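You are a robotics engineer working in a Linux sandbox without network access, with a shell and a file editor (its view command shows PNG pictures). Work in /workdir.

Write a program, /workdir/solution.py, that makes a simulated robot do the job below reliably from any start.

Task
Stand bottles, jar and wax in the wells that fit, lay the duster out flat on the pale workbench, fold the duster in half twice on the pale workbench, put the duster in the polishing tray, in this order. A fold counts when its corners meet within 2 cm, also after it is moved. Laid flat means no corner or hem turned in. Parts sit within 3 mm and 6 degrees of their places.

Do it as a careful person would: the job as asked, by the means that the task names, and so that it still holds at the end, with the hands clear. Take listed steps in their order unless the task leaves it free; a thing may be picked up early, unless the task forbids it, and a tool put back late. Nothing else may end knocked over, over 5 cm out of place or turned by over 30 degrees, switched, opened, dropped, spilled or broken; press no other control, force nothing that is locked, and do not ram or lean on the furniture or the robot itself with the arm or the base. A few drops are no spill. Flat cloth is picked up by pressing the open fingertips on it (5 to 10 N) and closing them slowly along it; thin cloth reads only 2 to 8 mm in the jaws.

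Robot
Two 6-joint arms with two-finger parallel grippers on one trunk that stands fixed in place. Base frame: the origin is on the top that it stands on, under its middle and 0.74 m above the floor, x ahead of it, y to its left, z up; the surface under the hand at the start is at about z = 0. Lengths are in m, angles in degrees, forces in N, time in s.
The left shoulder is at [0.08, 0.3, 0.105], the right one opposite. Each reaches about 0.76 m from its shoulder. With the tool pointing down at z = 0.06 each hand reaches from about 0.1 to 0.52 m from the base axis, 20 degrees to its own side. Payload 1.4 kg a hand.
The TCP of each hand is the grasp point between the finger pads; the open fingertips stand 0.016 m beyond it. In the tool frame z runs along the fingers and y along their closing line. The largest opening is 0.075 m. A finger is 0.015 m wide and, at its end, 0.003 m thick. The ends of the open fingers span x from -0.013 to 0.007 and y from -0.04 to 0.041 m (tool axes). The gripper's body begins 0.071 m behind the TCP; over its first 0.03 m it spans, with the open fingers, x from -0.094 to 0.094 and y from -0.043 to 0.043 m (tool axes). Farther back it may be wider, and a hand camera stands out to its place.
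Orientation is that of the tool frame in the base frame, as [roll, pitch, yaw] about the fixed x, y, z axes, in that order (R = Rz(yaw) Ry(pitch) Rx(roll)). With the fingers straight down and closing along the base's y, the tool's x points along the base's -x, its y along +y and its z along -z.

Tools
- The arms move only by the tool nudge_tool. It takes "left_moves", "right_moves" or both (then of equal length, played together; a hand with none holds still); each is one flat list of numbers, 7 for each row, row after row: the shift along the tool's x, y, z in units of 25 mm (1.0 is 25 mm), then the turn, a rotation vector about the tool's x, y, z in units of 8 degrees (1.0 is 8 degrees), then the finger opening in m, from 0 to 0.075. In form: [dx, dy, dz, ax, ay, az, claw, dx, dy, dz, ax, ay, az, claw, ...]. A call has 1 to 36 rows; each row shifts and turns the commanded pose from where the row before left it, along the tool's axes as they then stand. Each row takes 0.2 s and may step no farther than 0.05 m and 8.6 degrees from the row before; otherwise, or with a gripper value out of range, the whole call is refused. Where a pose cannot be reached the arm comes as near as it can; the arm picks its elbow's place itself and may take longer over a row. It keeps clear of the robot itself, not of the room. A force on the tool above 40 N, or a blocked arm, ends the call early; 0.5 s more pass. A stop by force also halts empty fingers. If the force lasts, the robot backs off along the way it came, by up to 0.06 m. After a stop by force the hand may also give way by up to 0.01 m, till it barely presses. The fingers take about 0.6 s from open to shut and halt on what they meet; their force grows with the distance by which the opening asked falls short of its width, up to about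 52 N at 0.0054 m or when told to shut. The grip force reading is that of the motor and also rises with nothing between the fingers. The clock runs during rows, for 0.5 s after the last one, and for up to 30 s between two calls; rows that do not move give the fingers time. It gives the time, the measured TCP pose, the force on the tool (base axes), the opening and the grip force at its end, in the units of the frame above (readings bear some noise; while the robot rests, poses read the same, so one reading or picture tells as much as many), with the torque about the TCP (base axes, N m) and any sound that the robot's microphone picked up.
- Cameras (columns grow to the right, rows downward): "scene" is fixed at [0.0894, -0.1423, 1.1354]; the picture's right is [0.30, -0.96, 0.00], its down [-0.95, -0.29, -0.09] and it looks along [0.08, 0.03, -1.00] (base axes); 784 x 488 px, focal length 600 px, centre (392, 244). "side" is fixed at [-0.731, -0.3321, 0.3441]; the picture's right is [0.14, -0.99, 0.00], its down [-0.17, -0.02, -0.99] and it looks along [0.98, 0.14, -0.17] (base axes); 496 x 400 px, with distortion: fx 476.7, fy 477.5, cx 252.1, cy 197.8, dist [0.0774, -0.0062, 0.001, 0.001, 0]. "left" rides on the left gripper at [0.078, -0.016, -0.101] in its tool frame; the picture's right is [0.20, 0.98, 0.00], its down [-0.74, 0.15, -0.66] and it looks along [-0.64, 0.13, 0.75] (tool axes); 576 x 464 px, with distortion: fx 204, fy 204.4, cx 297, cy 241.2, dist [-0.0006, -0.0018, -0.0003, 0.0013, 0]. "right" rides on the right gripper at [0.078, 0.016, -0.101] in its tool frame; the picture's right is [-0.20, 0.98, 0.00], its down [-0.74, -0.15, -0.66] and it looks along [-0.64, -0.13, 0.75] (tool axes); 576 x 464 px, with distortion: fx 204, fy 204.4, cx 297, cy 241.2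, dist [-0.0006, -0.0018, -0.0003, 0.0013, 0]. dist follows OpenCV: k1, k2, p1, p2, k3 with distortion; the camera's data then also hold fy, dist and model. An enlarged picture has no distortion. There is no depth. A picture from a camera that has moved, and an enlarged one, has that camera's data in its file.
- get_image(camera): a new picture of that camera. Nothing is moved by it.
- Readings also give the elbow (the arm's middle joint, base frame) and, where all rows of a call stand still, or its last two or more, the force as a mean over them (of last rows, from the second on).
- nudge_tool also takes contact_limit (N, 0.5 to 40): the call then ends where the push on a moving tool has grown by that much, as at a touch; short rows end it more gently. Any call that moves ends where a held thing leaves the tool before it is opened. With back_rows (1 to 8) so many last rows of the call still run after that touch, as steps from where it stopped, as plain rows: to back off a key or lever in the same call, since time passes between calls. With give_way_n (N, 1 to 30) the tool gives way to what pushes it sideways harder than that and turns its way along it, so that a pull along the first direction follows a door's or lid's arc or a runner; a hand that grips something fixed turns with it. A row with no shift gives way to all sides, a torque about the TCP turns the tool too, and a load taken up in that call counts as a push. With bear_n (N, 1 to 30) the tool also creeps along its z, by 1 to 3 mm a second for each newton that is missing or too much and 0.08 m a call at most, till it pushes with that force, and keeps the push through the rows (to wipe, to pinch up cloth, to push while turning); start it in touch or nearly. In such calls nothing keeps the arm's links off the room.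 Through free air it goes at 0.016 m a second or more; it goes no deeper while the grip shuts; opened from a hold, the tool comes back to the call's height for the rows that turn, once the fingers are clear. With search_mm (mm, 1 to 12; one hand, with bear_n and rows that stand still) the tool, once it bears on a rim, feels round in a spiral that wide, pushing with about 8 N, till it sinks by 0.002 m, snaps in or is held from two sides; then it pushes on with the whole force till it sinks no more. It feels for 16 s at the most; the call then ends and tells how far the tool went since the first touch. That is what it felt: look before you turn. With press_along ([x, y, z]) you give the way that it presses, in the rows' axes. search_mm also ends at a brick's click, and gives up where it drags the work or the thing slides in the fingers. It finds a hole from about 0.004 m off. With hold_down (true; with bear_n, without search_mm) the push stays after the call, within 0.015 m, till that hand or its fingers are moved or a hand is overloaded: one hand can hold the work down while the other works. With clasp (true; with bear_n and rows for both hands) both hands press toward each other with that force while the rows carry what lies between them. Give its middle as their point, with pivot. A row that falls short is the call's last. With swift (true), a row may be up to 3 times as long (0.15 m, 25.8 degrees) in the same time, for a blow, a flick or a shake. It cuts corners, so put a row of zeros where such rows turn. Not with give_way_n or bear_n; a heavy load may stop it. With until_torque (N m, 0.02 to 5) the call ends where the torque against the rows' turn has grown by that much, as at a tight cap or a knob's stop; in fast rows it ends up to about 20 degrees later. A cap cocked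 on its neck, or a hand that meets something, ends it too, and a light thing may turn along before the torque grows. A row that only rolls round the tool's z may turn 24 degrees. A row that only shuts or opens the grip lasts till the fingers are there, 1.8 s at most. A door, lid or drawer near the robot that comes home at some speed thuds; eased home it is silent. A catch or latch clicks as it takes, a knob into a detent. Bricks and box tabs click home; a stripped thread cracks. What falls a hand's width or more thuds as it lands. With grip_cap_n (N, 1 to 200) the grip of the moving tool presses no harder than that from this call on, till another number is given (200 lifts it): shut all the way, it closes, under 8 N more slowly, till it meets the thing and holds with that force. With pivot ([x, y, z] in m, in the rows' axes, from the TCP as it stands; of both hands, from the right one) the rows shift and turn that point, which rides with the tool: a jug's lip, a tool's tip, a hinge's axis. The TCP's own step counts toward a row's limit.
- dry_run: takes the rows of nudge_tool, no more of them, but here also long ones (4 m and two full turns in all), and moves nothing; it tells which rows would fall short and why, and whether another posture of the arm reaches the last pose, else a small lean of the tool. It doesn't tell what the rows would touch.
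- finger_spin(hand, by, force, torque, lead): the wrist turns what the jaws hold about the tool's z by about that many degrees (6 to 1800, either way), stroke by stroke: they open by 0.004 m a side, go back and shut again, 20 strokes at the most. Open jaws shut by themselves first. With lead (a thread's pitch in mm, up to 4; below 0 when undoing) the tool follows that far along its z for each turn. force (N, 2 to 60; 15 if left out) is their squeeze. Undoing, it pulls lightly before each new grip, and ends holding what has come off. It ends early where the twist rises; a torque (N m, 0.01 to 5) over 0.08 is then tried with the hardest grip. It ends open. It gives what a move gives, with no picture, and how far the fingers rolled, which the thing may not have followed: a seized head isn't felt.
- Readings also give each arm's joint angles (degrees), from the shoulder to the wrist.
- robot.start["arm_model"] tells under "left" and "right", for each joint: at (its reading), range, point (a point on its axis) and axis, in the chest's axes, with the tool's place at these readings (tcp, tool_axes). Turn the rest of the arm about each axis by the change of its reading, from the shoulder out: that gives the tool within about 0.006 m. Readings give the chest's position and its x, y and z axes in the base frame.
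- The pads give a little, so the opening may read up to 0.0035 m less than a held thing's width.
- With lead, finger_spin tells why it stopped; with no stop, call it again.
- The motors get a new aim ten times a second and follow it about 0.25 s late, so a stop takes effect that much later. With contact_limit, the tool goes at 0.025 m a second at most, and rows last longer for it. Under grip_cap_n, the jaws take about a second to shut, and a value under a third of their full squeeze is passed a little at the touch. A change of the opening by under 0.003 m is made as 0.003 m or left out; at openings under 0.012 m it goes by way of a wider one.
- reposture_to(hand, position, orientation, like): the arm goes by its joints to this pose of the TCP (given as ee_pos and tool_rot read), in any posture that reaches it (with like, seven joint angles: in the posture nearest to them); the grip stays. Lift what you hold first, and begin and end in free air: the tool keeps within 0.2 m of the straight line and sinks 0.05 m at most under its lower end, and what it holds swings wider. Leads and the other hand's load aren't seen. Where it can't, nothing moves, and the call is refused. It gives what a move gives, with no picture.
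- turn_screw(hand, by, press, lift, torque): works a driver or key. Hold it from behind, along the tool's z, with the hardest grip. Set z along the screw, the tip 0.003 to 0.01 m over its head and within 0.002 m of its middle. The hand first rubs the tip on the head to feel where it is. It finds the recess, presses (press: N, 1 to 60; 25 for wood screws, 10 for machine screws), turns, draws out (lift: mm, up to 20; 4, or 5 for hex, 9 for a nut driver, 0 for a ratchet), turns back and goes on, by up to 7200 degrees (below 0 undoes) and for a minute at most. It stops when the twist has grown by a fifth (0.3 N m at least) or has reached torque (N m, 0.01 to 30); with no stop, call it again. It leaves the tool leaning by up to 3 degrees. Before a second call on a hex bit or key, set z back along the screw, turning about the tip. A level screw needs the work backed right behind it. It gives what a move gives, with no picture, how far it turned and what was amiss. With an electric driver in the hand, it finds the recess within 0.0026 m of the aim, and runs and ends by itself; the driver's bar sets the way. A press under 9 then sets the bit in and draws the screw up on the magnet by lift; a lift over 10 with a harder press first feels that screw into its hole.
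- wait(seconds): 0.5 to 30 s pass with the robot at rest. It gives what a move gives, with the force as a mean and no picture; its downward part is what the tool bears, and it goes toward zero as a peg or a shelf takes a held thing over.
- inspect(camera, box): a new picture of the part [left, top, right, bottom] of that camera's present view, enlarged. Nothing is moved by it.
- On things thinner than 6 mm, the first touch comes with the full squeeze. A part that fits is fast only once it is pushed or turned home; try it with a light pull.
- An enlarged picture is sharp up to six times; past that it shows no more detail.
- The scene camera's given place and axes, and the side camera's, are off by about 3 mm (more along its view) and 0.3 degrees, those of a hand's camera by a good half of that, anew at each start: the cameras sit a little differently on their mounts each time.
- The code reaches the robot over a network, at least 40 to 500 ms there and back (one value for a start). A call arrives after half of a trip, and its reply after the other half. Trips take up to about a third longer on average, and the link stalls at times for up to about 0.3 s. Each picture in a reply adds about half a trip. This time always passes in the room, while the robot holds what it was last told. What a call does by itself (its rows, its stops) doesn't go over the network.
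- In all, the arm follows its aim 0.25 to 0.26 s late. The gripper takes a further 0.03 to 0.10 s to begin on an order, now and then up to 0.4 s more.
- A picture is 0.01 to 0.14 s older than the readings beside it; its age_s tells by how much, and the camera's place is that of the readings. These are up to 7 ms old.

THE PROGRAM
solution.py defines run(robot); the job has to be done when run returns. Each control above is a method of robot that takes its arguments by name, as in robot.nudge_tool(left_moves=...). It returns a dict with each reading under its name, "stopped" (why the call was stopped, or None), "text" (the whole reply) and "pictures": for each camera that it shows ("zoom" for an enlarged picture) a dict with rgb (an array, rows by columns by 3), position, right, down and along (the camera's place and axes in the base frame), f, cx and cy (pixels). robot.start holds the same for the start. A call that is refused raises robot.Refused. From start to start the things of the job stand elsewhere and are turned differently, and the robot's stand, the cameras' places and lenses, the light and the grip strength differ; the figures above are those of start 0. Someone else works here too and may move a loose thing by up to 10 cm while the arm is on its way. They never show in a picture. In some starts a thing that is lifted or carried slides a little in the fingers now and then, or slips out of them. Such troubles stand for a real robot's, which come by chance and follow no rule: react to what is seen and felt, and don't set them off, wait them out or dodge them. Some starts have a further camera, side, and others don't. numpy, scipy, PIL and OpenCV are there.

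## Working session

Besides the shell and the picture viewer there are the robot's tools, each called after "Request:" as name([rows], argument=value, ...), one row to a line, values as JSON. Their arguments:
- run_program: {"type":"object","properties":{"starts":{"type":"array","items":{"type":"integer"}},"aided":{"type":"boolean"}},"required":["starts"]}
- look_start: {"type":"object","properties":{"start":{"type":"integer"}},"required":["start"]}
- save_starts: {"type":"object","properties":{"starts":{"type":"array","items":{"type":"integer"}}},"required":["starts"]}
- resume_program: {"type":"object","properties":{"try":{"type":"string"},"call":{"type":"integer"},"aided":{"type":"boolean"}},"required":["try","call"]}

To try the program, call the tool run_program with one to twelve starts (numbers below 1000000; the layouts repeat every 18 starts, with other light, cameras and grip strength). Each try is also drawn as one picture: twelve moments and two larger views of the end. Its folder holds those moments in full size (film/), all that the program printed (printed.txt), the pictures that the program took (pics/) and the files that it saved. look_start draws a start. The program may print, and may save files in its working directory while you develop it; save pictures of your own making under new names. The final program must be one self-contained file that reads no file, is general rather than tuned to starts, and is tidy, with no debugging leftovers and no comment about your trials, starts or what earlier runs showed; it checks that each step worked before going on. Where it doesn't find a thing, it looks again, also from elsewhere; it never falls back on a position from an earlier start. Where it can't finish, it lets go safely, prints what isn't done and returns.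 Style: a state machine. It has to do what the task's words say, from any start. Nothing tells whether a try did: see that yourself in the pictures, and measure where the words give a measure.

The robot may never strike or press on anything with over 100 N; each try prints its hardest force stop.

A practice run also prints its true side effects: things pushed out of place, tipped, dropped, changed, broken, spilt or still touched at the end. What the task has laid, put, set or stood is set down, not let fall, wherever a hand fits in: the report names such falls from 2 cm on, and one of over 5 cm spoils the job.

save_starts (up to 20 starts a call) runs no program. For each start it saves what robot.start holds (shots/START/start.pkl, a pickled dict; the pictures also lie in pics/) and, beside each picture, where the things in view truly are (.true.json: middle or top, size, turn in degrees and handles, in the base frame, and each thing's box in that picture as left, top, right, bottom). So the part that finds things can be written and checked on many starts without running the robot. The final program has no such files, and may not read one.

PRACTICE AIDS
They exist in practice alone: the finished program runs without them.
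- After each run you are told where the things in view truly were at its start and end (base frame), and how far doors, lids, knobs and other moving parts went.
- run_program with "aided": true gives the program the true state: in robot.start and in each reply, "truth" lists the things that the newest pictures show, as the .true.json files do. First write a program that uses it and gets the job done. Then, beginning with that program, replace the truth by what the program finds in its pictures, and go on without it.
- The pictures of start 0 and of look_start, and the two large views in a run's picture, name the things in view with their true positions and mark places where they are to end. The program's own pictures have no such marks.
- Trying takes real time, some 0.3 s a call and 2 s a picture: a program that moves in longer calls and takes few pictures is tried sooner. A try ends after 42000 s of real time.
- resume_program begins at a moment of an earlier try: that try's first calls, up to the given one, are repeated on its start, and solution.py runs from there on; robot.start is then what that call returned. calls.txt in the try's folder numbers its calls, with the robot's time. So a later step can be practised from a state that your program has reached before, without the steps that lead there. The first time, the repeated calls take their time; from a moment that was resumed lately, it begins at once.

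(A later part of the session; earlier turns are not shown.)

```bash
cd /workdir; cat parts/10_base.py parts/20_arm.py
```

```text
"""Stand four containers in their wells, spread and fold a duster, and put it in the tray."""
import itertools

import cv2
import numpy as np
from scipy import ndimage
from scipy.optimize import least_squares

# ------------------------------------------------------------------ geometry

UP = np.array([0.0, 0.0, 1.0])


class Setback(Exception):
    """A step did not work out; the state machine decides what follows."""


def vec(*parts):
    return np.hstack(parts).astype(float)


def unit(v):
    v = np.asarray(v, float)
    return v / (np.linalg.norm(v) + 1e-12)


def dist(a, b):
    return float(np.linalg.norm(np.asarray(a, float) - b))


def wrap(angle, period=360.0):
    return (angle + period / 2) % period - period / 2


def heading(v):
    return float(np.degrees(np.arctan2(v[1], v[0])))


def toward(angle):
    return np.array([np.cos(np.radians(angle)), np.sin(np.radians(angle))])


def rot_x(angle):
    c, s = np.cos(np.radians(angle)), np.sin(np.radians(angle))
    return np.array([[1, 0, 0], [0, c, -s], [0, s, c]])


def rot_y(angle):
    c, s = np.cos(np.radians(angle)), np.sin(np.radians(angle))
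    return np.array([[c, 0, s], [0, 1, 0], [-s, 0, c]])


def rot_z(angle):
    c, s = np.cos(np.radians(angle)), np.sin(np.radians(angle))
    return np.array([[c, -s, 0], [s, c, 0], [0, 0, 1]])


def rot(vector):
    """Rotation matrix of a rotation vector in degrees."""
    return cv2.Rodrigues(np.radians(np.asarray(vector, float)))[0]


def rotvec(R):
    """Rotation vector of a rotation matrix, in degrees."""
    axis = np.array([R[2, 1] - R[1, 2], R[0, 2] - R[2, 0], R[1, 0] - R[0, 1]]) / 2
    sine = np.linalg.norm(axis)
    return axis * np.degrees(np.arctan2(sine, (np.trace(R) - 1) / 2)) / max(sine, 1e-12)


def upright(yaw):
    """Tool pointing straight down, its camera looking along the heading yaw."""
    return rot_z(yaw) @ np.diag([-1.0, 1.0, -1.0])


def leaning(yaw, lean, lean_heading):
    """As upright, with the fingertips swung out by lean toward lean_heading."""
    return rot_z(lean_heading) @ rot_y(-lean) @ upright(yaw - lean_heading)


# ------------------------------------------------------------------- cameras

def project(cam, points):
    d = np.asarray(points, float) - cam["position"]
    z = np.maximum(d @ cam["along"], 1e-4)
    x, y = d @ cam["right"] / z, d @ cam["down"] / z
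    if cam.get("dist") is not None:
        k1, k2, p1, p2, k3 = cam["dist"]
        xs, ys = np.clip(x, -2, 2), np.clip(y, -2, 2)
        r2 = xs * xs + ys * ys
        gain = 1 + r2 * (k1 + r2 * (k2 + r2 * k3))
        x, y = (x * gain + 2 * p1 * xs * ys + p2 * (r2 + 2 * xs * xs),
                y * gain + p1 * (r2 + 2 * ys * ys) + 2 * p2 * xs * ys)
    return np.stack([cam["f"] * x + cam["cx"], cam.get("fy", cam["f"]) * y + cam["cy"]], -1)


def in_picture(cam, pixels, border=0):
    rows, cols = cam["rgb"].shape[:2]
    return ((pixels > border) & (pixels < [cols - border, rows - border])).all(-1)


def sample(image, pixels):
    """Image values at pixel places given in an array of any shape."""
    shape = pixels.shape[:-1]
    flat = (pixels.reshape(-1, 2) - 0.5).astype(np.float32)
    count = len(flat)
    flat = np.vstack([flat, np.zeros((1000 - count % 1000, 2), np.float32)]).reshape(-1, 1000, 2)
    values = cv2.remap(image, flat[..., 0], flat[..., 1], cv2.INTER_LINEAR, borderMode=cv2.BORDER_REPLICATE)
    return values.reshape(-1, *image.shape[2:])[:count].reshape(*shape, *image.shape[2:])


def carried(cam, R, shift):
    """The camera after the rigid motion x -> R x + shift."""
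    return dict(cam, position=R @ cam["position"] + shift,
                right=R @ cam["right"], down=R @ cam["down"], along=R @ cam["along"])


def nudged(cam, change, pivot):
    """The camera shifted (mm) and turned (degrees) about a pivot."""
    R = rot(change[3:])
    return carried(cam, R, pivot - R @ pivot + change[:3] / 1000)


class Grid:
    """A top-down raster of part of the bench; rows run along x, columns along y."""

    def __init__(self, low, high, cell):
        self.low, self.cell = np.array(low, float), cell
        self.shape = tuple(np.ceil((np.array(high) - low) / cell).astype(int))

    def places(self):
        return self.place(np.moveaxis(np.indices(self.shape), 0, -1))

    def place(self, index):
        return self.low + np.asarray(index) * self.cell

    def index(self, place):
        return (np.asarray(place)[..., :2] - self.low) / self.cell

    def read(self, raster, place):
        i = np.clip(np.rint(self.index(place)).astype(int), 0, np.array(self.shape) - 1)
        return raster[i[..., 0], i[..., 1]]

    def picture(self, cam, z=0.0):
        """The camera's picture laid on the plane z, and which cells it covers."""
        points = np.dstack([self.places(), np.full(self.shape, z)])
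        pixels = project(cam, points)
        shrink = self.cell * cam["f"] / max(cam["position"][2], 0.1)
        rgb = cv2.GaussianBlur(cam["rgb"], (0, 0), 0.4 * shrink) if shrink > 1.5 else cam["rgb"]
        return sample(rgb, pixels), in_picture(cam, pixels, 1)


# ---------------------------------------------------------------------- arms

UPPER_ARM, FOREARM, FOREARM_BEND, WRIST = 0.264, 0.2523, 13.76, 0.0738
WRIST_TO_TCP = np.array([0.044, 0.0, 0.1667])
FINGERTIP = np.array([-0.003, 0.0, 0.016])
JOINT_LOW = np.array([-140.0, -80.0, 26.0, -83.0, -80.0, -113.0])
JOINT_HIGH = np.array([140.0, 112.0, 168.0, 83.0, 80.0, 113.0])
OPEN = 0.075
# Spread of the errors that an arm is calibrated for: joint zeros (degrees), base shift (mm),
# base tilt (degrees), elbow sag (degrees per metre of lever), camera mount (mm, degrees).
ERROR_SPREAD = vec([0.4, 0.5, 1.0, 3, 2.5, 3], [10, 8, 3], [0.25, 0.25], [2.0], [1.7] * 3, [0.2] * 3)


def chain(axis, q):
    """TCP, tool axes and the places of shoulder, elbow, wrist and hand for joint angles q."""
    turn = rot_z(q[0])
    shoulder = axis + 0.02 * turn[:, 0]
    elbow = shoulder + UPPER_ARM * turn @ rot_y(q[1])[:, 2]
    wrist = elbow + FOREARM * turn @ rot_y(q[1] + q[2] - FOREARM_BEND)[:, 2]
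    pitch = turn @ rot_y(q[1] + q[2] + q[3])
    hand = wrist + WRIST * pitch[:, 2]
    R = pitch @ rot_x(q[4]) @ rot_z(q[5])
    return hand + R @ WRIST_TO_TCP, R, (shoulder, elbow, wrist, hand)


def solve_chain(axis, p, R):
    """Joint angles for a pose, or None where it is too far."""
    hand = p - R @ WRIST_TO_TCP - axis
    yaw = heading(hand)
    local = rot_z(-yaw) @ R
    swing = np.degrees(np.arcsin(np.clip(-local[1, 2], -1, 1)))
    pitch = wrap(heading([local[2, 2], local[0, 2]]) - 120) + 120
    roll = heading((rot_x(-swing) @ rot_y(-pitch) @ local)[:, 0])
    out, up = vec(np.hypot(hand[0], hand[1]) - 0.02, hand[2]) - WRIST * toward(pitch)[::-1]
    cosine = (out ** 2 + up ** 2 - UPPER_ARM ** 2 - FOREARM ** 2) / (2 * UPPER_ARM * FOREARM)
    if abs(cosine) > 1:
        return None
    bend = np.degrees(np.arccos(cosine))
    shoulder = heading([up, out]) - heading(vec(UPPER_ARM, 0) + FOREARM * toward(bend))
    return vec(yaw, shoulder, bend + FOREARM_BEND, pitch - shoulder - bend - FOREARM_BEND, swing, roll)


def slack(q):
    """Degrees that the nearest joint has left to its limit."""
    return -90.0 if q is None else float(min((q - JOINT_LOW).min(), (JOINT_HIGH - q).min()))


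class Arm:
    """One arm, commanded in true poses; its calibration turns them into motor poses."""

    def __init__(self, rig, name):
        self.rig, self.name = rig, name
        self.side = 1 if name == "left" else -1
        self.axis = np.array([0.06, 0.3 * self.side, 0.105])
        self.errors = np.zeros(len(ERROR_SPREAD))
        self.sightings = []
        self.calibrated = self.holding = False
        self.yaw = 0.0
        self.width = self.reading("width")
        self.aim = p, R = self.motor_pose()
        self.camera = carried(rig.reply["pictures"][name], R.T, -R.T @ p)
        self.rest = None, None

    def reading(self, what):
        return self.rig.reply[f"{self.name}_{what}"]

    def motor_pose(self):
        roll, pitch, yaw = self.reading("tool_rot")
        return vec(self.reading("ee_pos")), rot_z(yaw) @ rot_y(pitch) @ rot_x(roll)

    def motor_joints(self, pose=None):
        return solve_chain(self.axis, *(pose or self.motor_pose()))

    def bearing(self, place):
        return heading(np.asarray(place)[:2] - self.axis[:2])

    def radius(self, place):
        return dist(np.asarray(place)[:2], self.axis[:2])

    @staticmethod
    def joint_errors(q, errors):
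        lever = FOREARM * np.sin(np.radians(q[1] + q[2] - FOREARM_BEND)) + 0.1 * np.sin(np.radians(q[1:4].sum()))
        return errors[:6] + vec(0, 0, errors[11] * (lever - 0.25), 0, 0, 0)

    def true_pose(self, q, errors=None):
        errors = self.errors if errors is None else errors
        p, R, _ = chain(self.axis, q + self.joint_errors(q, errors))
        tilt = rot(vec(errors[9:11], 0))
        return self.axis + tilt @ (p - self.axis) + errors[6:9] / 1000, tilt @ R

    def joints_for(self, p, R):
        untilt = rot(vec(-self.errors[9:11], 0))
        q = solve_chain(self.axis, self.axis + untilt @ (p - self.errors[6:9] / 1000 - self.axis), untilt @ R)
        return None if q is None else q - self.joint_errors(q, self.errors)

    def pose(self):
        return self.true_pose(self.motor_joints())

    def aimed(self):
        return self.true_pose(self.motor_joints(self.aim))

    def tip(self):
        p, R = self.pose()
        return p + R @ FINGERTIP

    def true_camera(self, cam, q, errors=None):
        """A picture of this hand's camera with the camera put where it truly was."""
        errors = self.errors if errors is None else errors
        p0, R0, _ = chain(self.axis, q)
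        p, R = self.true_pose(q, errors)
        turn = R @ rot(errors[15:18]) @ R0.T
        offset = R0.T @ (cam["position"] - p0) + errors[12:15] / 1000
        return carried(cam, turn, p + R @ offset - turn @ cam["position"])

    def learn(self, cam, q, seen, covariance):
        """Add a measured place of the hand camera and fit the arm's errors to all so far."""
        bare = [{k: c[k] for k in ("position", "right", "down", "along")} for c in (cam, seen)]
        weight = np.linalg.inv(np.linalg.cholesky(covariance + np.diag([0.6] * 3 + [0.04] * 3)))
        self.sightings.append((bare[0], q, bare[1], weight))
        self.errors = least_squares(self.misfit, self.errors, loss="soft_l1", f_scale=2.0,
                                    x_scale=ERROR_SPREAD).x

    def misfit(self, errors):
        parts = [errors / ERROR_SPREAD]
        for cam, q, seen, weight in self.sightings:
            model = self.true_camera(cam, q, errors)
            turn = sum(np.outer(model[k], seen[k]) for k in ("right", "down", "along"))
            parts.append(weight @ vec(1000 * (model["position"] - seen["position"]), rotvec(turn)))
        return np.concatenate(parts)

    def spheres(self, q, width):
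        """Centres and radii of balls that enclose the arm; the fingers' ten come first."""
        p, R = self.true_pose(q)
        shoulder, elbow, wrist, hand = chain(self.axis, q)[2]
        crank = elbow + 0.06 * rot_z(q[0]) @ rot_y(q[1] + q[2] - 90)[:, 2]
        finger = [(-0.003, 0.002, 0.008, 0.008), (-0.012, 0.005, -0.012, 0.014), (-0.008, 0.01, -0.036, 0.015),
                  (-0.04, 0.01, -0.035, 0.016), (-0.078, 0.01, -0.05, 0.016)]
        balls = [(x, s * (width / 2 + y), z, r) for x, y, z, r in finger for s in (-1, 1)]
        balls += [(x, y, -0.08, 0.026) for x in (-0.02, -0.07) for y in (-0.02, 0.02)]
        balls += [(0.085, -0.016 * self.side, -0.105, 0.02), (0.035, 0, -0.115, 0.015), (-0.044, 0, -0.12, 0.035)]
        balls = np.array(balls)
        motor = hand - 0.066 * rot_z(q[0]) @ rot_y(q[1:4].sum())[:, 0]
        links = [motor, hand, wrist, elbow, crank]
        links += [a + (b - a) * t for a, b in ((shoulder, elbow), (crank, wrist)) for t in (0.25, 0.5, 0.75)]
        return (np.vstack([p + balls[:, :3] @ R.T, links]),
                vec(balls[:, 3], 0.043, 0.045, 0.05, 0.055, 0.045, [0.04] * 6))

    def resting_spheres(self):
        if self.rest[0] is not self.aim:
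            self.rest = self.aim, self.spheres(self.motor_joints(self.aim), OPEN)
        return self.rest[1]

    def sweep(self, q0, q1):
        """Joint angles, one set for each row, along a straight line in joint space."""
        poses = [chain(self.axis, q0 + (q1 - q0) * k / 8)[:2] for k in range(9)]
        longest = max(max(dist(a[0], b[0]) / 0.044, np.linalg.norm(rotvec(a[1].T @ b[1])) / 8)
                      for a, b in zip(poses, poses[1:]))
        count = int(max(1, np.ceil(8 * longest)))
        return [q0 + (q1 - q0) * k / count for k in range(1, count + 1)]

    def rows(self, path, widths):
        rows, (p0, R0) = [], self.aim
        for q, self.width in zip(path, widths):
            p1, R1, _ = chain(self.axis, q)
            rows += vec(R0.T @ (p1 - p0) / 0.025, rotvec(R0.T @ R1) / 8, self.width).tolist()
            p0, R0 = p1, R1
        return rows

    def play(self, path, width=None, **options):
        return self.rig.play([self], [path], width, **options)

    def follow(self, poses, **options):
        return self.rig.follow([self], [[pose] for pose in poses], **options)

    def shift(self, by, **options):
        p, R = self.aimed()
        return self.follow([(p + by, R)], **options)

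    def hold(self, width=None, rows=1, **options):
        return self.rig.hold([self], width, rows, **options)

    def settle(self, p, R):
        self.rig.settle([self], [(p, R)])


def lines(arms, stations, step, turn):
    """For each arm the joint angles, row by row, along straight lines through its poses."""
    paths, last = [[] for _ in arms], [arm.aimed() for arm in arms]
    for poses in stations:
        moves = [(p1 - p0, rotvec(R0.T @ R1)) for (p0, R0), (p1, R1) in zip(last, poses)]
        count = int(np.ceil(max(max(np.linalg.norm(d) / step, np.linalg.norm(w) / turn, 1) for d, w in moves)))
        for arm, path, (p, R), (d, w) in zip(arms, paths, last, moves):
            path += [arm.joints_for(p + d * k / count, R @ rot(w * k / count)) for k in range(1, count + 1)]
        last = poses
    return paths


class Rig:
    """The robot's calls, with the last readings kept."""

    def __init__(self, robot):
        self.robot, self.reply = robot, robot.start
        self.scene = robot.start["pictures"]["scene"]
        self.arms = [Arm(self, "left"), Arm(self, "right")]

    def other(self, arm):
        return self.arms[arm is self.arms[0]]

    def play(self, arms, paths, width=None, **options):
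        """Run joint paths of equal length together; gives why they were stopped, or None."""
        if min(slack(q) for path in paths for q in path) < -2:
            raise Setback("a pose on the way is out of reach")
        widths = [np.broadcast_to(arm.width if width is None else width, len(paths[0])) for arm in arms]
        for first in range(0, len(paths[0]), 36):
            parts = [path[first:first + 36] for path in paths]
            moves = {f"{arm.name}_moves": arm.rows(part, w[first:]) for arm, part, w in zip(arms, parts, widths)}
            self.reply = self.robot.nudge_tool(**moves, **options)
            stopped = self.reply["stopped"] or ("out of reach" if "out of reach" in self.reply["text"] else None)
            free = not stopped and not {"bear_n", "give_way_n"} & set(options)
            for arm, part in zip(arms, parts):
                arm.aim = chain(arm.axis, part[-1])[:2] if free else arm.motor_pose()
            if stopped:
                return stopped
        return None

    def follow(self, arms, stations, step=0.04, turn=7.5, **options):
        return self.play(arms, lines(arms, stations, step, turn), **options)

    def hold(self, arms, width=None, rows=1, **options):
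        """Stand still, with a new opening if one is given."""
        return self.play(arms, [[arm.motor_joints(arm.aim)] * rows for arm in arms], width, **options)

    def settle(self, arms, poses):
        """Take out what the soft joints leave between the tools and their poses."""
        for _ in range(3):
            if all(dist(p, now) < 0.001 and np.linalg.norm(rotvec(axes.T @ R)) < 0.7
                   for (p, R), (now, axes) in zip(poses, (arm.pose() for arm in arms))):
                break
            for arm in arms:
                arm.aim = arm.motor_pose()
            self.follow(arms, [poses])

    def wait(self, seconds):
        self.reply = self.robot.wait(seconds=seconds)

    def picture(self, camera):
        return self.robot.get_image(camera=camera)["pictures"][camera]

    def close_up(self, camera, view, points, pad=4):
        """An enlarged picture of the part of a view that holds the points."""
        size = np.array(view["rgb"].shape[1::-1])
        pixels = project(view, points)
        low = np.clip(pixels.min(0) - pad, 0, size - 24)
        high = np.clip(pixels.max(0) + pad, low + 24, size)
        return self.robot.inspect(camera=camera, box=[int(v) for v in (*low, *high)])["pictures"]["zoom"]
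```

```bash
cd /workdir; cat parts/30_tray.py parts/40_room.py
```

```text
# ------------------------------------------------------ the tray and its things

class Container:
    """A round container: its well (in the tray's axes) and its outline, bottom up."""

    def __init__(self, name, well_x, well_radius, radius, shoulder, cap_radius, height, grip_height):
        self.name, self.well, self.well_radius = name, vec(well_x, 0.116), well_radius
        self.radius, self.shoulder, self.cap_radius = radius, shoulder, cap_radius
        self.height, self.grip_height = height, grip_height
        self.foot = None


FLOOR, RACK_TOP, RIM_TOP, RACK_FRONT = 0.006, 0.0203, 0.028, 0.08
TRAY_HALF, TRAY_INNER = np.array([0.12, 0.16]), np.array([0.1132, 0.1532])


def make_containers():
    return [Container("pumice jar", 0.030, 0.025, 0.024, 0.055, 0.0245, 0.055, 0.041),
            Container("wax stick", 0.089, 0.0165, 0.0155, 0.075, 0.016, 0.075, 0.052),
            Container("oil bottle", -0.030, 0.013, 0.012, 0.052, 0.008, 0.080, 0.042),
            Container("shellac bottle", -0.085, 0.020, 0.019, 0.066, 0.0095, 0.095, 0.052)]


def tints(rgb, blur):
    """Log brightness, redness and yellowness, which the light changes only by a constant."""
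    r, g, b = np.moveaxis(np.log(cv2.GaussianBlur(rgb.astype(np.float32), (0, 0), blur) + 4), -1, 0)
    return g, r - g, g - b


def edge_layers(rgb, blur):
    """The two images in which the tray's edges are sought: brightness and warmth."""
    light, red, yellow = tints(rgb, blur)
    return np.dstack([np.exp(light) / 100, 3 * red + 1.5 * yellow])


class Edges:
    """Points on a model's outlines, with normals, the layer that shows them and their sense."""

    def __init__(self):
        self.parts = []

    def add(self, points, normals, layer, sense, visible=True):
        count = len(points)
        rest = [np.broadcast_to(v, count) for v in (layer, sense, visible)]
        self.parts.append((points, np.broadcast_to(normals, points.shape), *rest))

    def arrays(self):
        return [np.concatenate(column) for column in zip(*self.parts)]


def on_level(points, eye, z):
    """Where the sight lines through the points cross the level z."""
    return points + (eye - points) * ((z - points[..., 2]) / (eye[2] - points[..., 2]))[..., None]


def hidden_by(points, eye, foot, radius, height):
    """Which points an upright cylinder hides from the eye."""
    low, run = points[:, :2], (on_level(points, eye, foot[2] + height) - points)[:, :2]
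    t = np.clip(((foot[:2] - low) * run).sum(1) / ((run ** 2).sum(1) + 1e-12), 0, 1)
    return np.linalg.norm(low + t[:, None] * run - foot[:2], axis=1) < radius


class Tray:
    """The tray's place and the model of its edges, which also serves to locate cameras."""

    def __init__(self, containers):
        self.containers = containers
        self.middle, self.yaw = None, 0.0

    def to_base(self, local):
        return np.asarray(local) @ rot_z(self.yaw).T + vec(self.middle, 0)

    def to_local(self, points):
        return (np.asarray(points) - vec(self.middle, 0)) @ rot_z(self.yaw)

    def put(self, place):
        """Note a new place (x, y, yaw); what stands in the tray goes along."""
        things = [(t, self.to_local(t.foot)) for t in self.containers if t.foot is not None]
        self.middle, self.yaw = place[:2], place[2]
        for thing, local in things:
            thing.foot = self.to_base(local)

    def outline(self, grow=0.0, z=0.0):
        return self.to_base([vec((TRAY_HALF + grow) * s, z) for s in ((1, 1), (-1, 1), (-1, -1), (1, -1))])

    def well(self, thing):
        return self.to_base(vec(thing.well, FLOOR))

    def gap(self, places):
        """Level distance of places from the tray's outside."""
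        local = (np.asarray(places)[..., :2] - self.middle) @ rot_z(self.yaw)[:2, :2]
        return np.linalg.norm(np.maximum(abs(local) - TRAY_HALF, 0), axis=-1)

    def edges(self, eye):
        """The edges that show from the eye: points, normals, layers and senses, in the base frame."""
        eye_local, model = self.to_local(eye), Edges()
        ring = np.array([vec(toward(a), 0) for a in range(0, 360, 10)])

        def over_rim(points):
            return (abs(on_level(points, eye_local, RIM_TOP)[:, :2]) < TRAY_INNER - 0.003).all(1)

        def straight(axis, at, z, ends, count):
            points = np.column_stack([np.full(count, at), np.linspace(*ends, count), np.full(count, z)])
            return points[:, [1, 0, 2]] if axis else points

        for thing in self.containers:
            top, bottom = (vec(thing.well, z) + thing.well_radius * ring for z in (RACK_TOP, FLOOR))
            past = [np.linalg.norm(on_level(p, eye_local, z)[:, :2] - thing.well, axis=1) - thing.well_radius
                    for p, z in ((top, FLOOR), (bottom, RACK_TOP))]
            model.add(top, ring, 0, np.sign(past[0]), (abs(past[0]) > 0.003) & over_rim(top))
            model.add(bottom, ring, 0, -1, (past[1] < -0.003) & over_rim(bottom))
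        front = straight(1, RACK_FRONT, RACK_TOP if eye_local[1] > RACK_FRONT else FLOOR, (-0.1, 0.1), 30)
        model.add(front, [0, -1, 0], 0, 1, over_rim(front))
        for axis, sign in itertools.product((0, 1), (-1, 1)):
            normal, out = sign * np.eye(3)[axis], sign * eye_local[axis]
            if (axis, sign) != (1, -1):
                ends, count = ((-0.1, 0.1), 30) if axis else ((0.09, 0.143), 10)
                z = RACK_TOP if out < TRAY_INNER[axis] else 0.026
                model.add(straight(axis, sign * TRAY_INNER[axis], z, ends, count), normal, 0, 1)
            span = TRAY_HALF[1 - axis] - 0.015
            z = 0.0236 if out < TRAY_HALF[axis] else 0.005
            model.add(straight(axis, sign * (TRAY_HALF[axis] + 0.0004), z, (-span, span), 32), normal, 1, -1)
        points, normals, layers, senses, visible = model.arrays()
        points, normals = self.to_base(points), normals @ rot_z(self.yaw).T
        for thing in self.containers:
            if thing.foot is not None:
                visible = visible & ~hidden_by(points, eye, thing.foot, thing.radius + 0.005, thing.height + 0.003)
        return points[visible], normals[visible], layers[visible], senses[visible]

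    def find(self, cam):
        """Search a whole scene picture for a warm rectangle with a dark rack at one end."""
        grid = Grid([-0.05, -0.55], [0.75, 0.55], 0.004)
        rgb, seen = grid.picture(cam, 0.015)
        light, red, yellow = tints(rgb, 0.8)
        wood = seen & (yellow > np.percentile(yellow[seen], 45))
        warm = np.clip((red - np.median(red[wood])) / 0.1, -0.3, 1) * seen
        rack = np.clip((np.median(light[wood]) - light) / 0.5, 0, 1) * np.clip(warm, 0, 1)
        cells = (np.moveaxis(np.indices((113, 113)), 0, -1) - 56) * grid.cell
        rough = []
        for yaw in range(0, 360, 3):
            local = cells @ rot_z(yaw)[:2, :2]
            inside = (abs(local) < TRAY_HALF).all(-1)
            around = (abs(local) < TRAY_HALF + 0.025).all(-1) & ~inside
            end = inside & (local[..., 1] > RACK_FRONT)
            score = sum(cv2.filter2D(layer.astype(np.float32), -1, (a / a.sum() - b / b.sum()).astype(np.float32))
                        for layer, a, b in ((warm, inside, around), (rack, end, inside & ~end)))
            rough.append((score.max(), grid.place(np.unravel_index(score.argmax(), score.shape)), yaw))
        fits = []
        while rough:
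            self.put(vec(*max(rough, key=lambda r: r[0])[1:]))
            rough = [r for r in rough if abs(wrap(r[2] - self.yaw)) > 25]
            fits.append((self.fit(cam), self.middle, self.yaw))
        agreement, *place = max(fits, key=lambda f: f[0])
        self.put(vec(*place))
        return agreement

    def fit(self, cam, blocked=None, doubt=9):
        """Refine a place that is off by up to doubt mm; gives the share of edges that agree."""
        pixel = cam["f"] / dist(cam["position"], vec(self.middle, 0)) / 1000
        for reach in (doubt, 9, 5, 3, 1.5, 1):
            found = EdgeMatch(cam, self.edges(cam["position"]), max(reach * pixel, 2), blocked)
            if found.count < 40:
                return 0.0
            pivot = vec(self.middle, 0)
            fit = least_squares(lambda x: found.misfit(nudged(cam, vec(x[:2], 0, 0, 0, x[2]), pivot)), np.zeros(3),
                                loss="cauchy", f_scale=max(0.5, reach * pixel / 5))
            self.put(vec(self.middle - fit.x[:2] / 1000, self.yaw - fit.x[2]))
        return found.agreement(nudged(cam, vec(fit.x[:2], 0, 0, 0, fit.x[2]), pivot), max(1.0, 0.7 * pixel))

    def locate_camera(self, cam, pivot, spread, search):
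        """Where a hand camera truly was, from the tray's edges: camera, covariance and agreement."""
        blocked = finger_mask(cam["rgb"])
        results = []
        for change in self.likely_turns(cam, pivot, blocked) if search else [np.zeros(6)]:
            for reach in (8, 5, 3, 2):
                now = nudged(cam, change, pivot)
                found = EdgeMatch(now, self.edges(now["position"]), reach, blocked)
                if found.count < 25:
                    break
                fit = least_squares(lambda x: vec(found.misfit(nudged(cam, x, pivot)), 0.4 * x / spread), change,
                                    loss="cauchy", f_scale=max(0.4, reach / 5))
                change = fit.x
            else:
                now = nudged(cam, change, pivot)
                at_camera = np.eye(6)
                at_camera[:3, 3:] = np.radians(1000) * np.cross(np.eye(3), now["position"] - pivot).T
                covariance = at_camera @ np.linalg.inv(fit.jac.T @ fit.jac) @ at_camera.T * 0.5
                results.append((now, covariance, found.agreement(now, 0.8)))
        return max(results, key=lambda r: r[2], default=(cam, None, 0.0))

    def likely_turns(self, cam, pivot, blocked):
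        """The few turns of a camera that bring the model's edges nearest to the picture's."""
        points, normals, layers, senses = self.edges(cam["position"])
        across = image_normals(cam, points, normals)
        steps = np.arange(-7.5, 7.6, 1.5)
        changes = np.array([vec(0, 0, 0, turn) for turn in itertools.product(steps, repeat=3)])
        pixels = np.array([project(nudged(cam, x, pivot), points) for x in changes])
        image = edge_layers(cam["rgb"], 2.5)
        jump = (sample(image, pixels + 3 * across) - sample(image, pixels - 3 * across))[:, np.arange(len(points)), layers]
        usable = in_picture(cam, pixels, 3) & (sample(blocked, pixels) == 0)
        chosen = []
        for k in np.argsort(-(np.clip(jump * senses, -0.3, 0.3) * usable).sum(1)):
            if all(abs(changes[k] - other).max() > 2 for other in chosen):
                chosen.append(changes[k])
                if len(chosen) == 4:
                    break
        return chosen


def finger_mask(rgb):
    """The dark grey gripper in the lower part of a hand picture."""
    smooth = cv2.GaussianBlur(rgb.astype(np.float32), (0, 0), 1.5)
    most, least = smooth.max(2), smooth.min(2)
    mask = (most - least < 0.22 * most + 3) & (most < 110)
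    mask[:int(0.41 * len(mask))] = False
    return cv2.dilate(mask.astype(np.uint8), np.ones((9, 9), np.uint8))


def image_normals(cam, points, normals):
    """Unit vectors in the picture across level edges, on the side of their normals."""
    pixels = project(cam, points)
    across = (project(cam, points + 1e-4 * np.cross(normals, UP)) - pixels)[:, ::-1] * [1, -1]
    across /= np.linalg.norm(across, axis=1, keepdims=True) + 1e-12
    return across * np.sign(((project(cam, points + 1e-4 * normals) - pixels) * across).sum(1))[:, None]


def strongest_steps(profiles, offsets):
    """Place and size of the steepest rise in each profile, favouring the middle."""
    slope, offsets = profiles[:, 2:] - profiles[:, :-2], offsets[1:-1]
    k = np.clip((slope * np.exp(-0.5 * (offsets / offsets[-1]) ** 2)).argmax(1), 1, len(offsets) - 2)
    before, peak, after = (slope[np.arange(len(k)), k + d] for d in (-1, 0, 1))
    fine = 0.5 * (before - after) / np.minimum(before - 2 * peak + after, -1e-9)
    return offsets[k] + np.clip(fine, -1, 1) * (offsets[1] - offsets[0]), peak * (peak >= before) * (peak >= after)


class EdgeMatch:
    """A model's edge points paired with the edges found next to them in a picture."""

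    def __init__(self, cam, edges, reach, blocked=None):
        pixels = project(cam, edges[0])
        usable = in_picture(cam, pixels, 3) & (True if blocked is None else sample(blocked, pixels) == 0)
        points, normals, layers, senses, pixels = (a[usable] for a in (*edges, pixels))
        across = image_normals(cam, points, normals)
        offsets = np.arange(-reach - 1, reach + 1.01, 0.5)
        profiles = sample(edge_layers(cam["rgb"], max(0.9, reach / 4)), pixels[:, None] + offsets[:, None] * across[:, None])
        place, size = strongest_steps(profiles[np.arange(len(points)), :, layers] * senses[:, None], offsets)
        good = size > 0.012
        self.total, self.count = len(points), good.sum()
        self.points, self.across, self.pixels = points[good], across[good], (pixels + place[:, None] * across)[good]
        self.weight = (np.minimum(size / 0.06, 1) * np.where(layers == 1, 0.5, 1))[good]

    def distances(self, cam):
        return ((project(cam, self.points) - self.pixels) * self.across).sum(1)

    def misfit(self, cam):
        return self.distances(cam) * self.weight

    def agreement(self, cam, within):
        return float((abs(self.distances(cam)) < within).sum() / self.total)

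# ------------------------------------------------------------------- the room

RAISED = [(-35, 75, 60), (-10, 70, 70), (-25, 105, 70), (-10, 35, 65), (20, 45, 70)]
BACK_LIMIT, FRONT_LIMIT, SIDE_LIMIT, CLUTTER_TOP = -0.17, 0.72, 0.43, 0.13


def prism_gap(level_gap, z, top):
    return np.hypot(level_gap, np.maximum(z - top, 0))


def ball_gap(ours, theirs):
    return float((np.linalg.norm(ours[0][:, None] - theirs[0], axis=2) - ours[1][:, None] - theirs[1]).min())


class Room:
    """What the arms must keep clear of, and the ways round it."""

    def __init__(self, rig, tray):
        self.rig, self.tray = rig, tray
        self.grid = Grid([-0.25, -1.0], [0.8, 1.0], 0.005)
        self.bare = np.zeros(self.grid.shape, bool)
        self.clutter_gap = np.ones(self.grid.shape)
        self.open_side = 0

    def clearance(self, arm, q, width=OPEN, touching=False, spare=None, others=True):
        """Least gap between an arm and its surroundings; touching fingers may be at bench or tray."""
        centres, radii = arm.spheres(q, width)
        x, y, z = centres.T
        low = np.minimum(z, prism_gap(self.tray.gap(centres), z, RIM_TOP))
        low[:4] += touching
        gaps = [low, x - BACK_LIMIT, FRONT_LIMIT - x, np.hypot(x, y) - 0.045,
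                prism_gap(self.grid.read(self.clutter_gap, centres), z, CLUTTER_TOP)]
        gaps += [SIDE_LIMIT - side * y for side in (1, -1) if side != self.open_side]
        gaps += [prism_gap(np.maximum(np.hypot(x - t.foot[0], y - t.foot[1]) - t.radius, 0), z, t.foot[2] + t.height)
                 for t in self.tray.containers if t.foot is not None and t is not spare]
        for other in self.rig.arms:
            mount = prism_gap(np.maximum(np.hypot(x - other.axis[0], y - other.axis[1]) - 0.05, 0), z, 0.14)
            plate = np.linalg.norm(np.maximum(abs(centres[:, :2] - other.axis[:2]) - [0.04, 0.1], 0), axis=1)
            gaps += [np.minimum(mount, prism_gap(plate, z, 0.02)) + (np.arange(len(z)) > 19)]
            if others and other is not arm:
                theirs, sizes = other.resting_spheres()
                gaps.append((np.linalg.norm(centres[:, None] - theirs, axis=2) - sizes).min(1) - 0.02)
        return float((np.min(gaps, 0) - radii).min())

    def route(self, arm, goal, margin):
        """A joint path to the goal that keeps its distance, by way of raised postures if need be."""
        start = arm.motor_joints(arm.aim)
        margin = min(margin, *(self.clearance(arm, q, arm.width) - 0.004 for q in (start, goal)))
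        leaving, arriving = ([vec(q[0], *posture, 0, q[5]) for posture in RAISED] for q in (start, goal))
        ahead = [vec(bearing, *posture, 0, 0) for bearing in (-20 * arm.side, 0) for posture in RAISED]
        ways = [[]] + [[q] for q in leaving + arriving + ahead] + [[a, b] for a in leaving for b in arriving]
        ways += [[a, b, c] for a, c in zip(leaving, arriving) for b in ahead]
        legs = {}

        def leg(a, b):
            key = a.tobytes() + b.tobytes()
            if key not in legs:
                path = arm.sweep(a, b)
                legs[key] = path if all(self.clearance(arm, q, arm.width) >= margin for q in path) else None
            return legs[key]

        for stops in sorted(([start, *way, goal] for way in ways), key=lambda s: abs(np.diff(s, axis=0))[:, :5].sum()):
            if all(leg(a, b) for a, b in zip(stops, stops[1:])):
                return [q for a, b in zip(stops, stops[1:]) for q in leg(a, b)]
        return None

    def travel(self, arm, goal, width=None):
        self.make_way(arm, [goal])
        path = self.route(arm, goal, 0.02 if arm.calibrated else 0.04)
        if path is None:
            raise Setback(f"no free way for the {arm.name} arm")
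        if arm.play(path, width):
            raise Setback(f"the {arm.name} arm met something on its way")

    def make_way(self, arm, path):
        """Send the other arm off if it stands near a path of this one."""
        other = self.rig.other(arm)
        taken = [np.concatenate(part) for part in zip(*(arm.spheres(q, OPEN) for q in path))]
        if ball_gap(taken, other.resting_spheres()) < 0.05 and not other.holding:
            self.stand_aside(other, lambda q: max(0.08 - ball_gap(taken, other.spheres(q, OPEN)), 0))

    def hidden(self, arm, q, points):
        """Which points the arm hides from the scene camera."""
        centres, radii = arm.spheres(q, arm.width)
        eye = self.rig.scene["position"]
        rays = (points - eye) / np.linalg.norm(points - eye, axis=1, keepdims=True)
        return (np.linalg.norm(np.cross(rays[:, None], centres - eye), axis=2) < radii + 0.02).any(1)

    def clear_view(self, points):
        for arm in sorted((a for a in self.rig.arms if not a.holding), key=lambda a: a.tip()[2]):
            if self.hidden(arm, arm.motor_joints(arm.aim), points).any() or arm.tip()[2] < 0.15:
                self.stand_aside(arm, lambda q: self.hidden(arm, q, points).mean())

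    def stand_aside(self, arm, cost):
        """Raise an arm to the posture of least cost that it can get to."""
        now = arm.motor_joints(arm.aim)
        spots = [vec(arm.side * bearing, *posture, 0, 0) for bearing in range(-50, 111, 10) for posture in RAISED]
        spots = [q for q in spots if self.clearance(arm, q) > 0.03 and arm.side * arm.true_pose(q)[0][1] > 0.12]
        for q in sorted(spots, key=lambda q: cost(q) + abs(q - now).sum() / 20000)[:15]:
            path = self.route(arm, q, 0.02 if arm.calibrated else 0.04)
            if abs(q - now).max() < 1 or (path and not arm.play(path)):
                return
        raise Setback(f"the {arm.name} arm cannot stand aside")

    def arm_mask(self, cam):
        """Where the arms show in a picture of the scene camera."""
        mask = np.zeros(cam["rgb"].shape[:2], np.uint8)
        for arm in self.rig.arms:
            centres, radii = arm.resting_spheres()
            sizes = cam["f"] * (radii + 0.012) / ((centres - cam["position"]) @ cam["along"])
            for pixel, size in zip(project(cam, centres), sizes):
                cv2.circle(mask, tuple(int(v) for v in pixel), int(size), 1, -1)
        return mask


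# ---------------------------------------------------------------- calibration

def hand_camera_at(arm, q):
    """The hand camera as it would stand at joint angles q."""
    p, R = arm.true_pose(q)
    return carried(arm.camera, R, p)


def hand_picture(rig, arm):
    arm.hold()
    return arm.true_camera(rig.picture(arm.name), arm.motor_joints())


def in_hand_view(cam, points):
    """Which points show in a hand picture beside and above the fingers."""
    pixels = project(cam, points)
    size = np.array(cam["rgb"].shape[1::-1])
    u, v = (pixels / size).T
    return in_picture(cam, pixels, 10) & ((v < 0.46) | ((abs(u - 0.5) > 0.27) & (v < 0.62)))


def tray_views(room, arm, count):
    """Postures, as unlike each other as can be, from which the hand camera sees the tray well."""
    tray, random = room.tray, np.random.default_rng(0)
    wells = np.array([tray.well(thing) for thing in tray.containers])
    views = []
    for _ in range(6000):
        p = vec(random.uniform(0.1, 0.55), arm.side * random.uniform(-0.12, 0.38), random.uniform(0.11, 0.22))
        bearing = arm.bearing(p)
        R = leaning(bearing + random.uniform(-110, 110), random.uniform(0, 40), bearing + random.uniform(-50, 50))
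        q = arm.joints_for(p, R)
        if slack(q) < 4:
            continue
        cam = hand_camera_at(arm, q)
        if (in_hand_view(cam, wells).sum() >= 3 and in_hand_view(cam, tray.outline()).sum() >= 2
                and dist(cam["position"], vec(tray.middle, 0)) < 0.42 and room.clearance(arm, q, others=False) > 0.045):
            views.append((dist(cam["position"], wells.mean(0)), q))
    views = [q for _, q in sorted(views, key=lambda v: v[0])[:max(len(views) // 2, 3 * count)]]
    chosen = views[:1]
    while len(chosen) < min(count, len(views)):
        chosen.append(max(views, key=lambda q: min(dist(q, other) for other in chosen)))
    order = chosen[:1]
    while len(order) < len(chosen):
        order.append(min((q for q in chosen if not any(q is o for o in order)), key=lambda q: dist(q, order[-1])))
    return order


def sight_tray(room, arm):
    """Locate the hand camera by the tray, learn from it, and give the located picture (or None)."""
    cam, q = room.rig.picture(arm.name), arm.motor_joints()
    unsure = len(arm.sightings) < 3
    spread = vec([12] * 3, [3] * 3) if unsure else vec([5] * 3, [1.2] * 3)
    seen, covariance, agreement = room.tray.locate_camera(arm.true_camera(cam, q), arm.pose()[0] + 0.1 * UP,
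                                                          spread, unsure)
    if agreement < 0.5:
        return None
    arm.learn(cam, q, seen, covariance)
    return seen


def calibrate(room, arm):
    """Show the tray to the hand camera from several postures and fit the arm's errors."""
    arm.sightings, arm.errors = [], 0 * arm.errors
    for q in tray_views(room, arm, 9):
        room.make_way(arm, [q])
        if room.route(arm, q, 0.04):
            room.travel(arm, q, OPEN)
            arm.hold()
            sight_tray(room, arm)
    misfit = abs(arm.misfit(arm.errors))[len(arm.errors):]
    if len(arm.sightings) < 5 or np.median(misfit) > 1.5:
        raise Setback(f"the {arm.name} arm could not be calibrated")
    arm.calibrated = True
```

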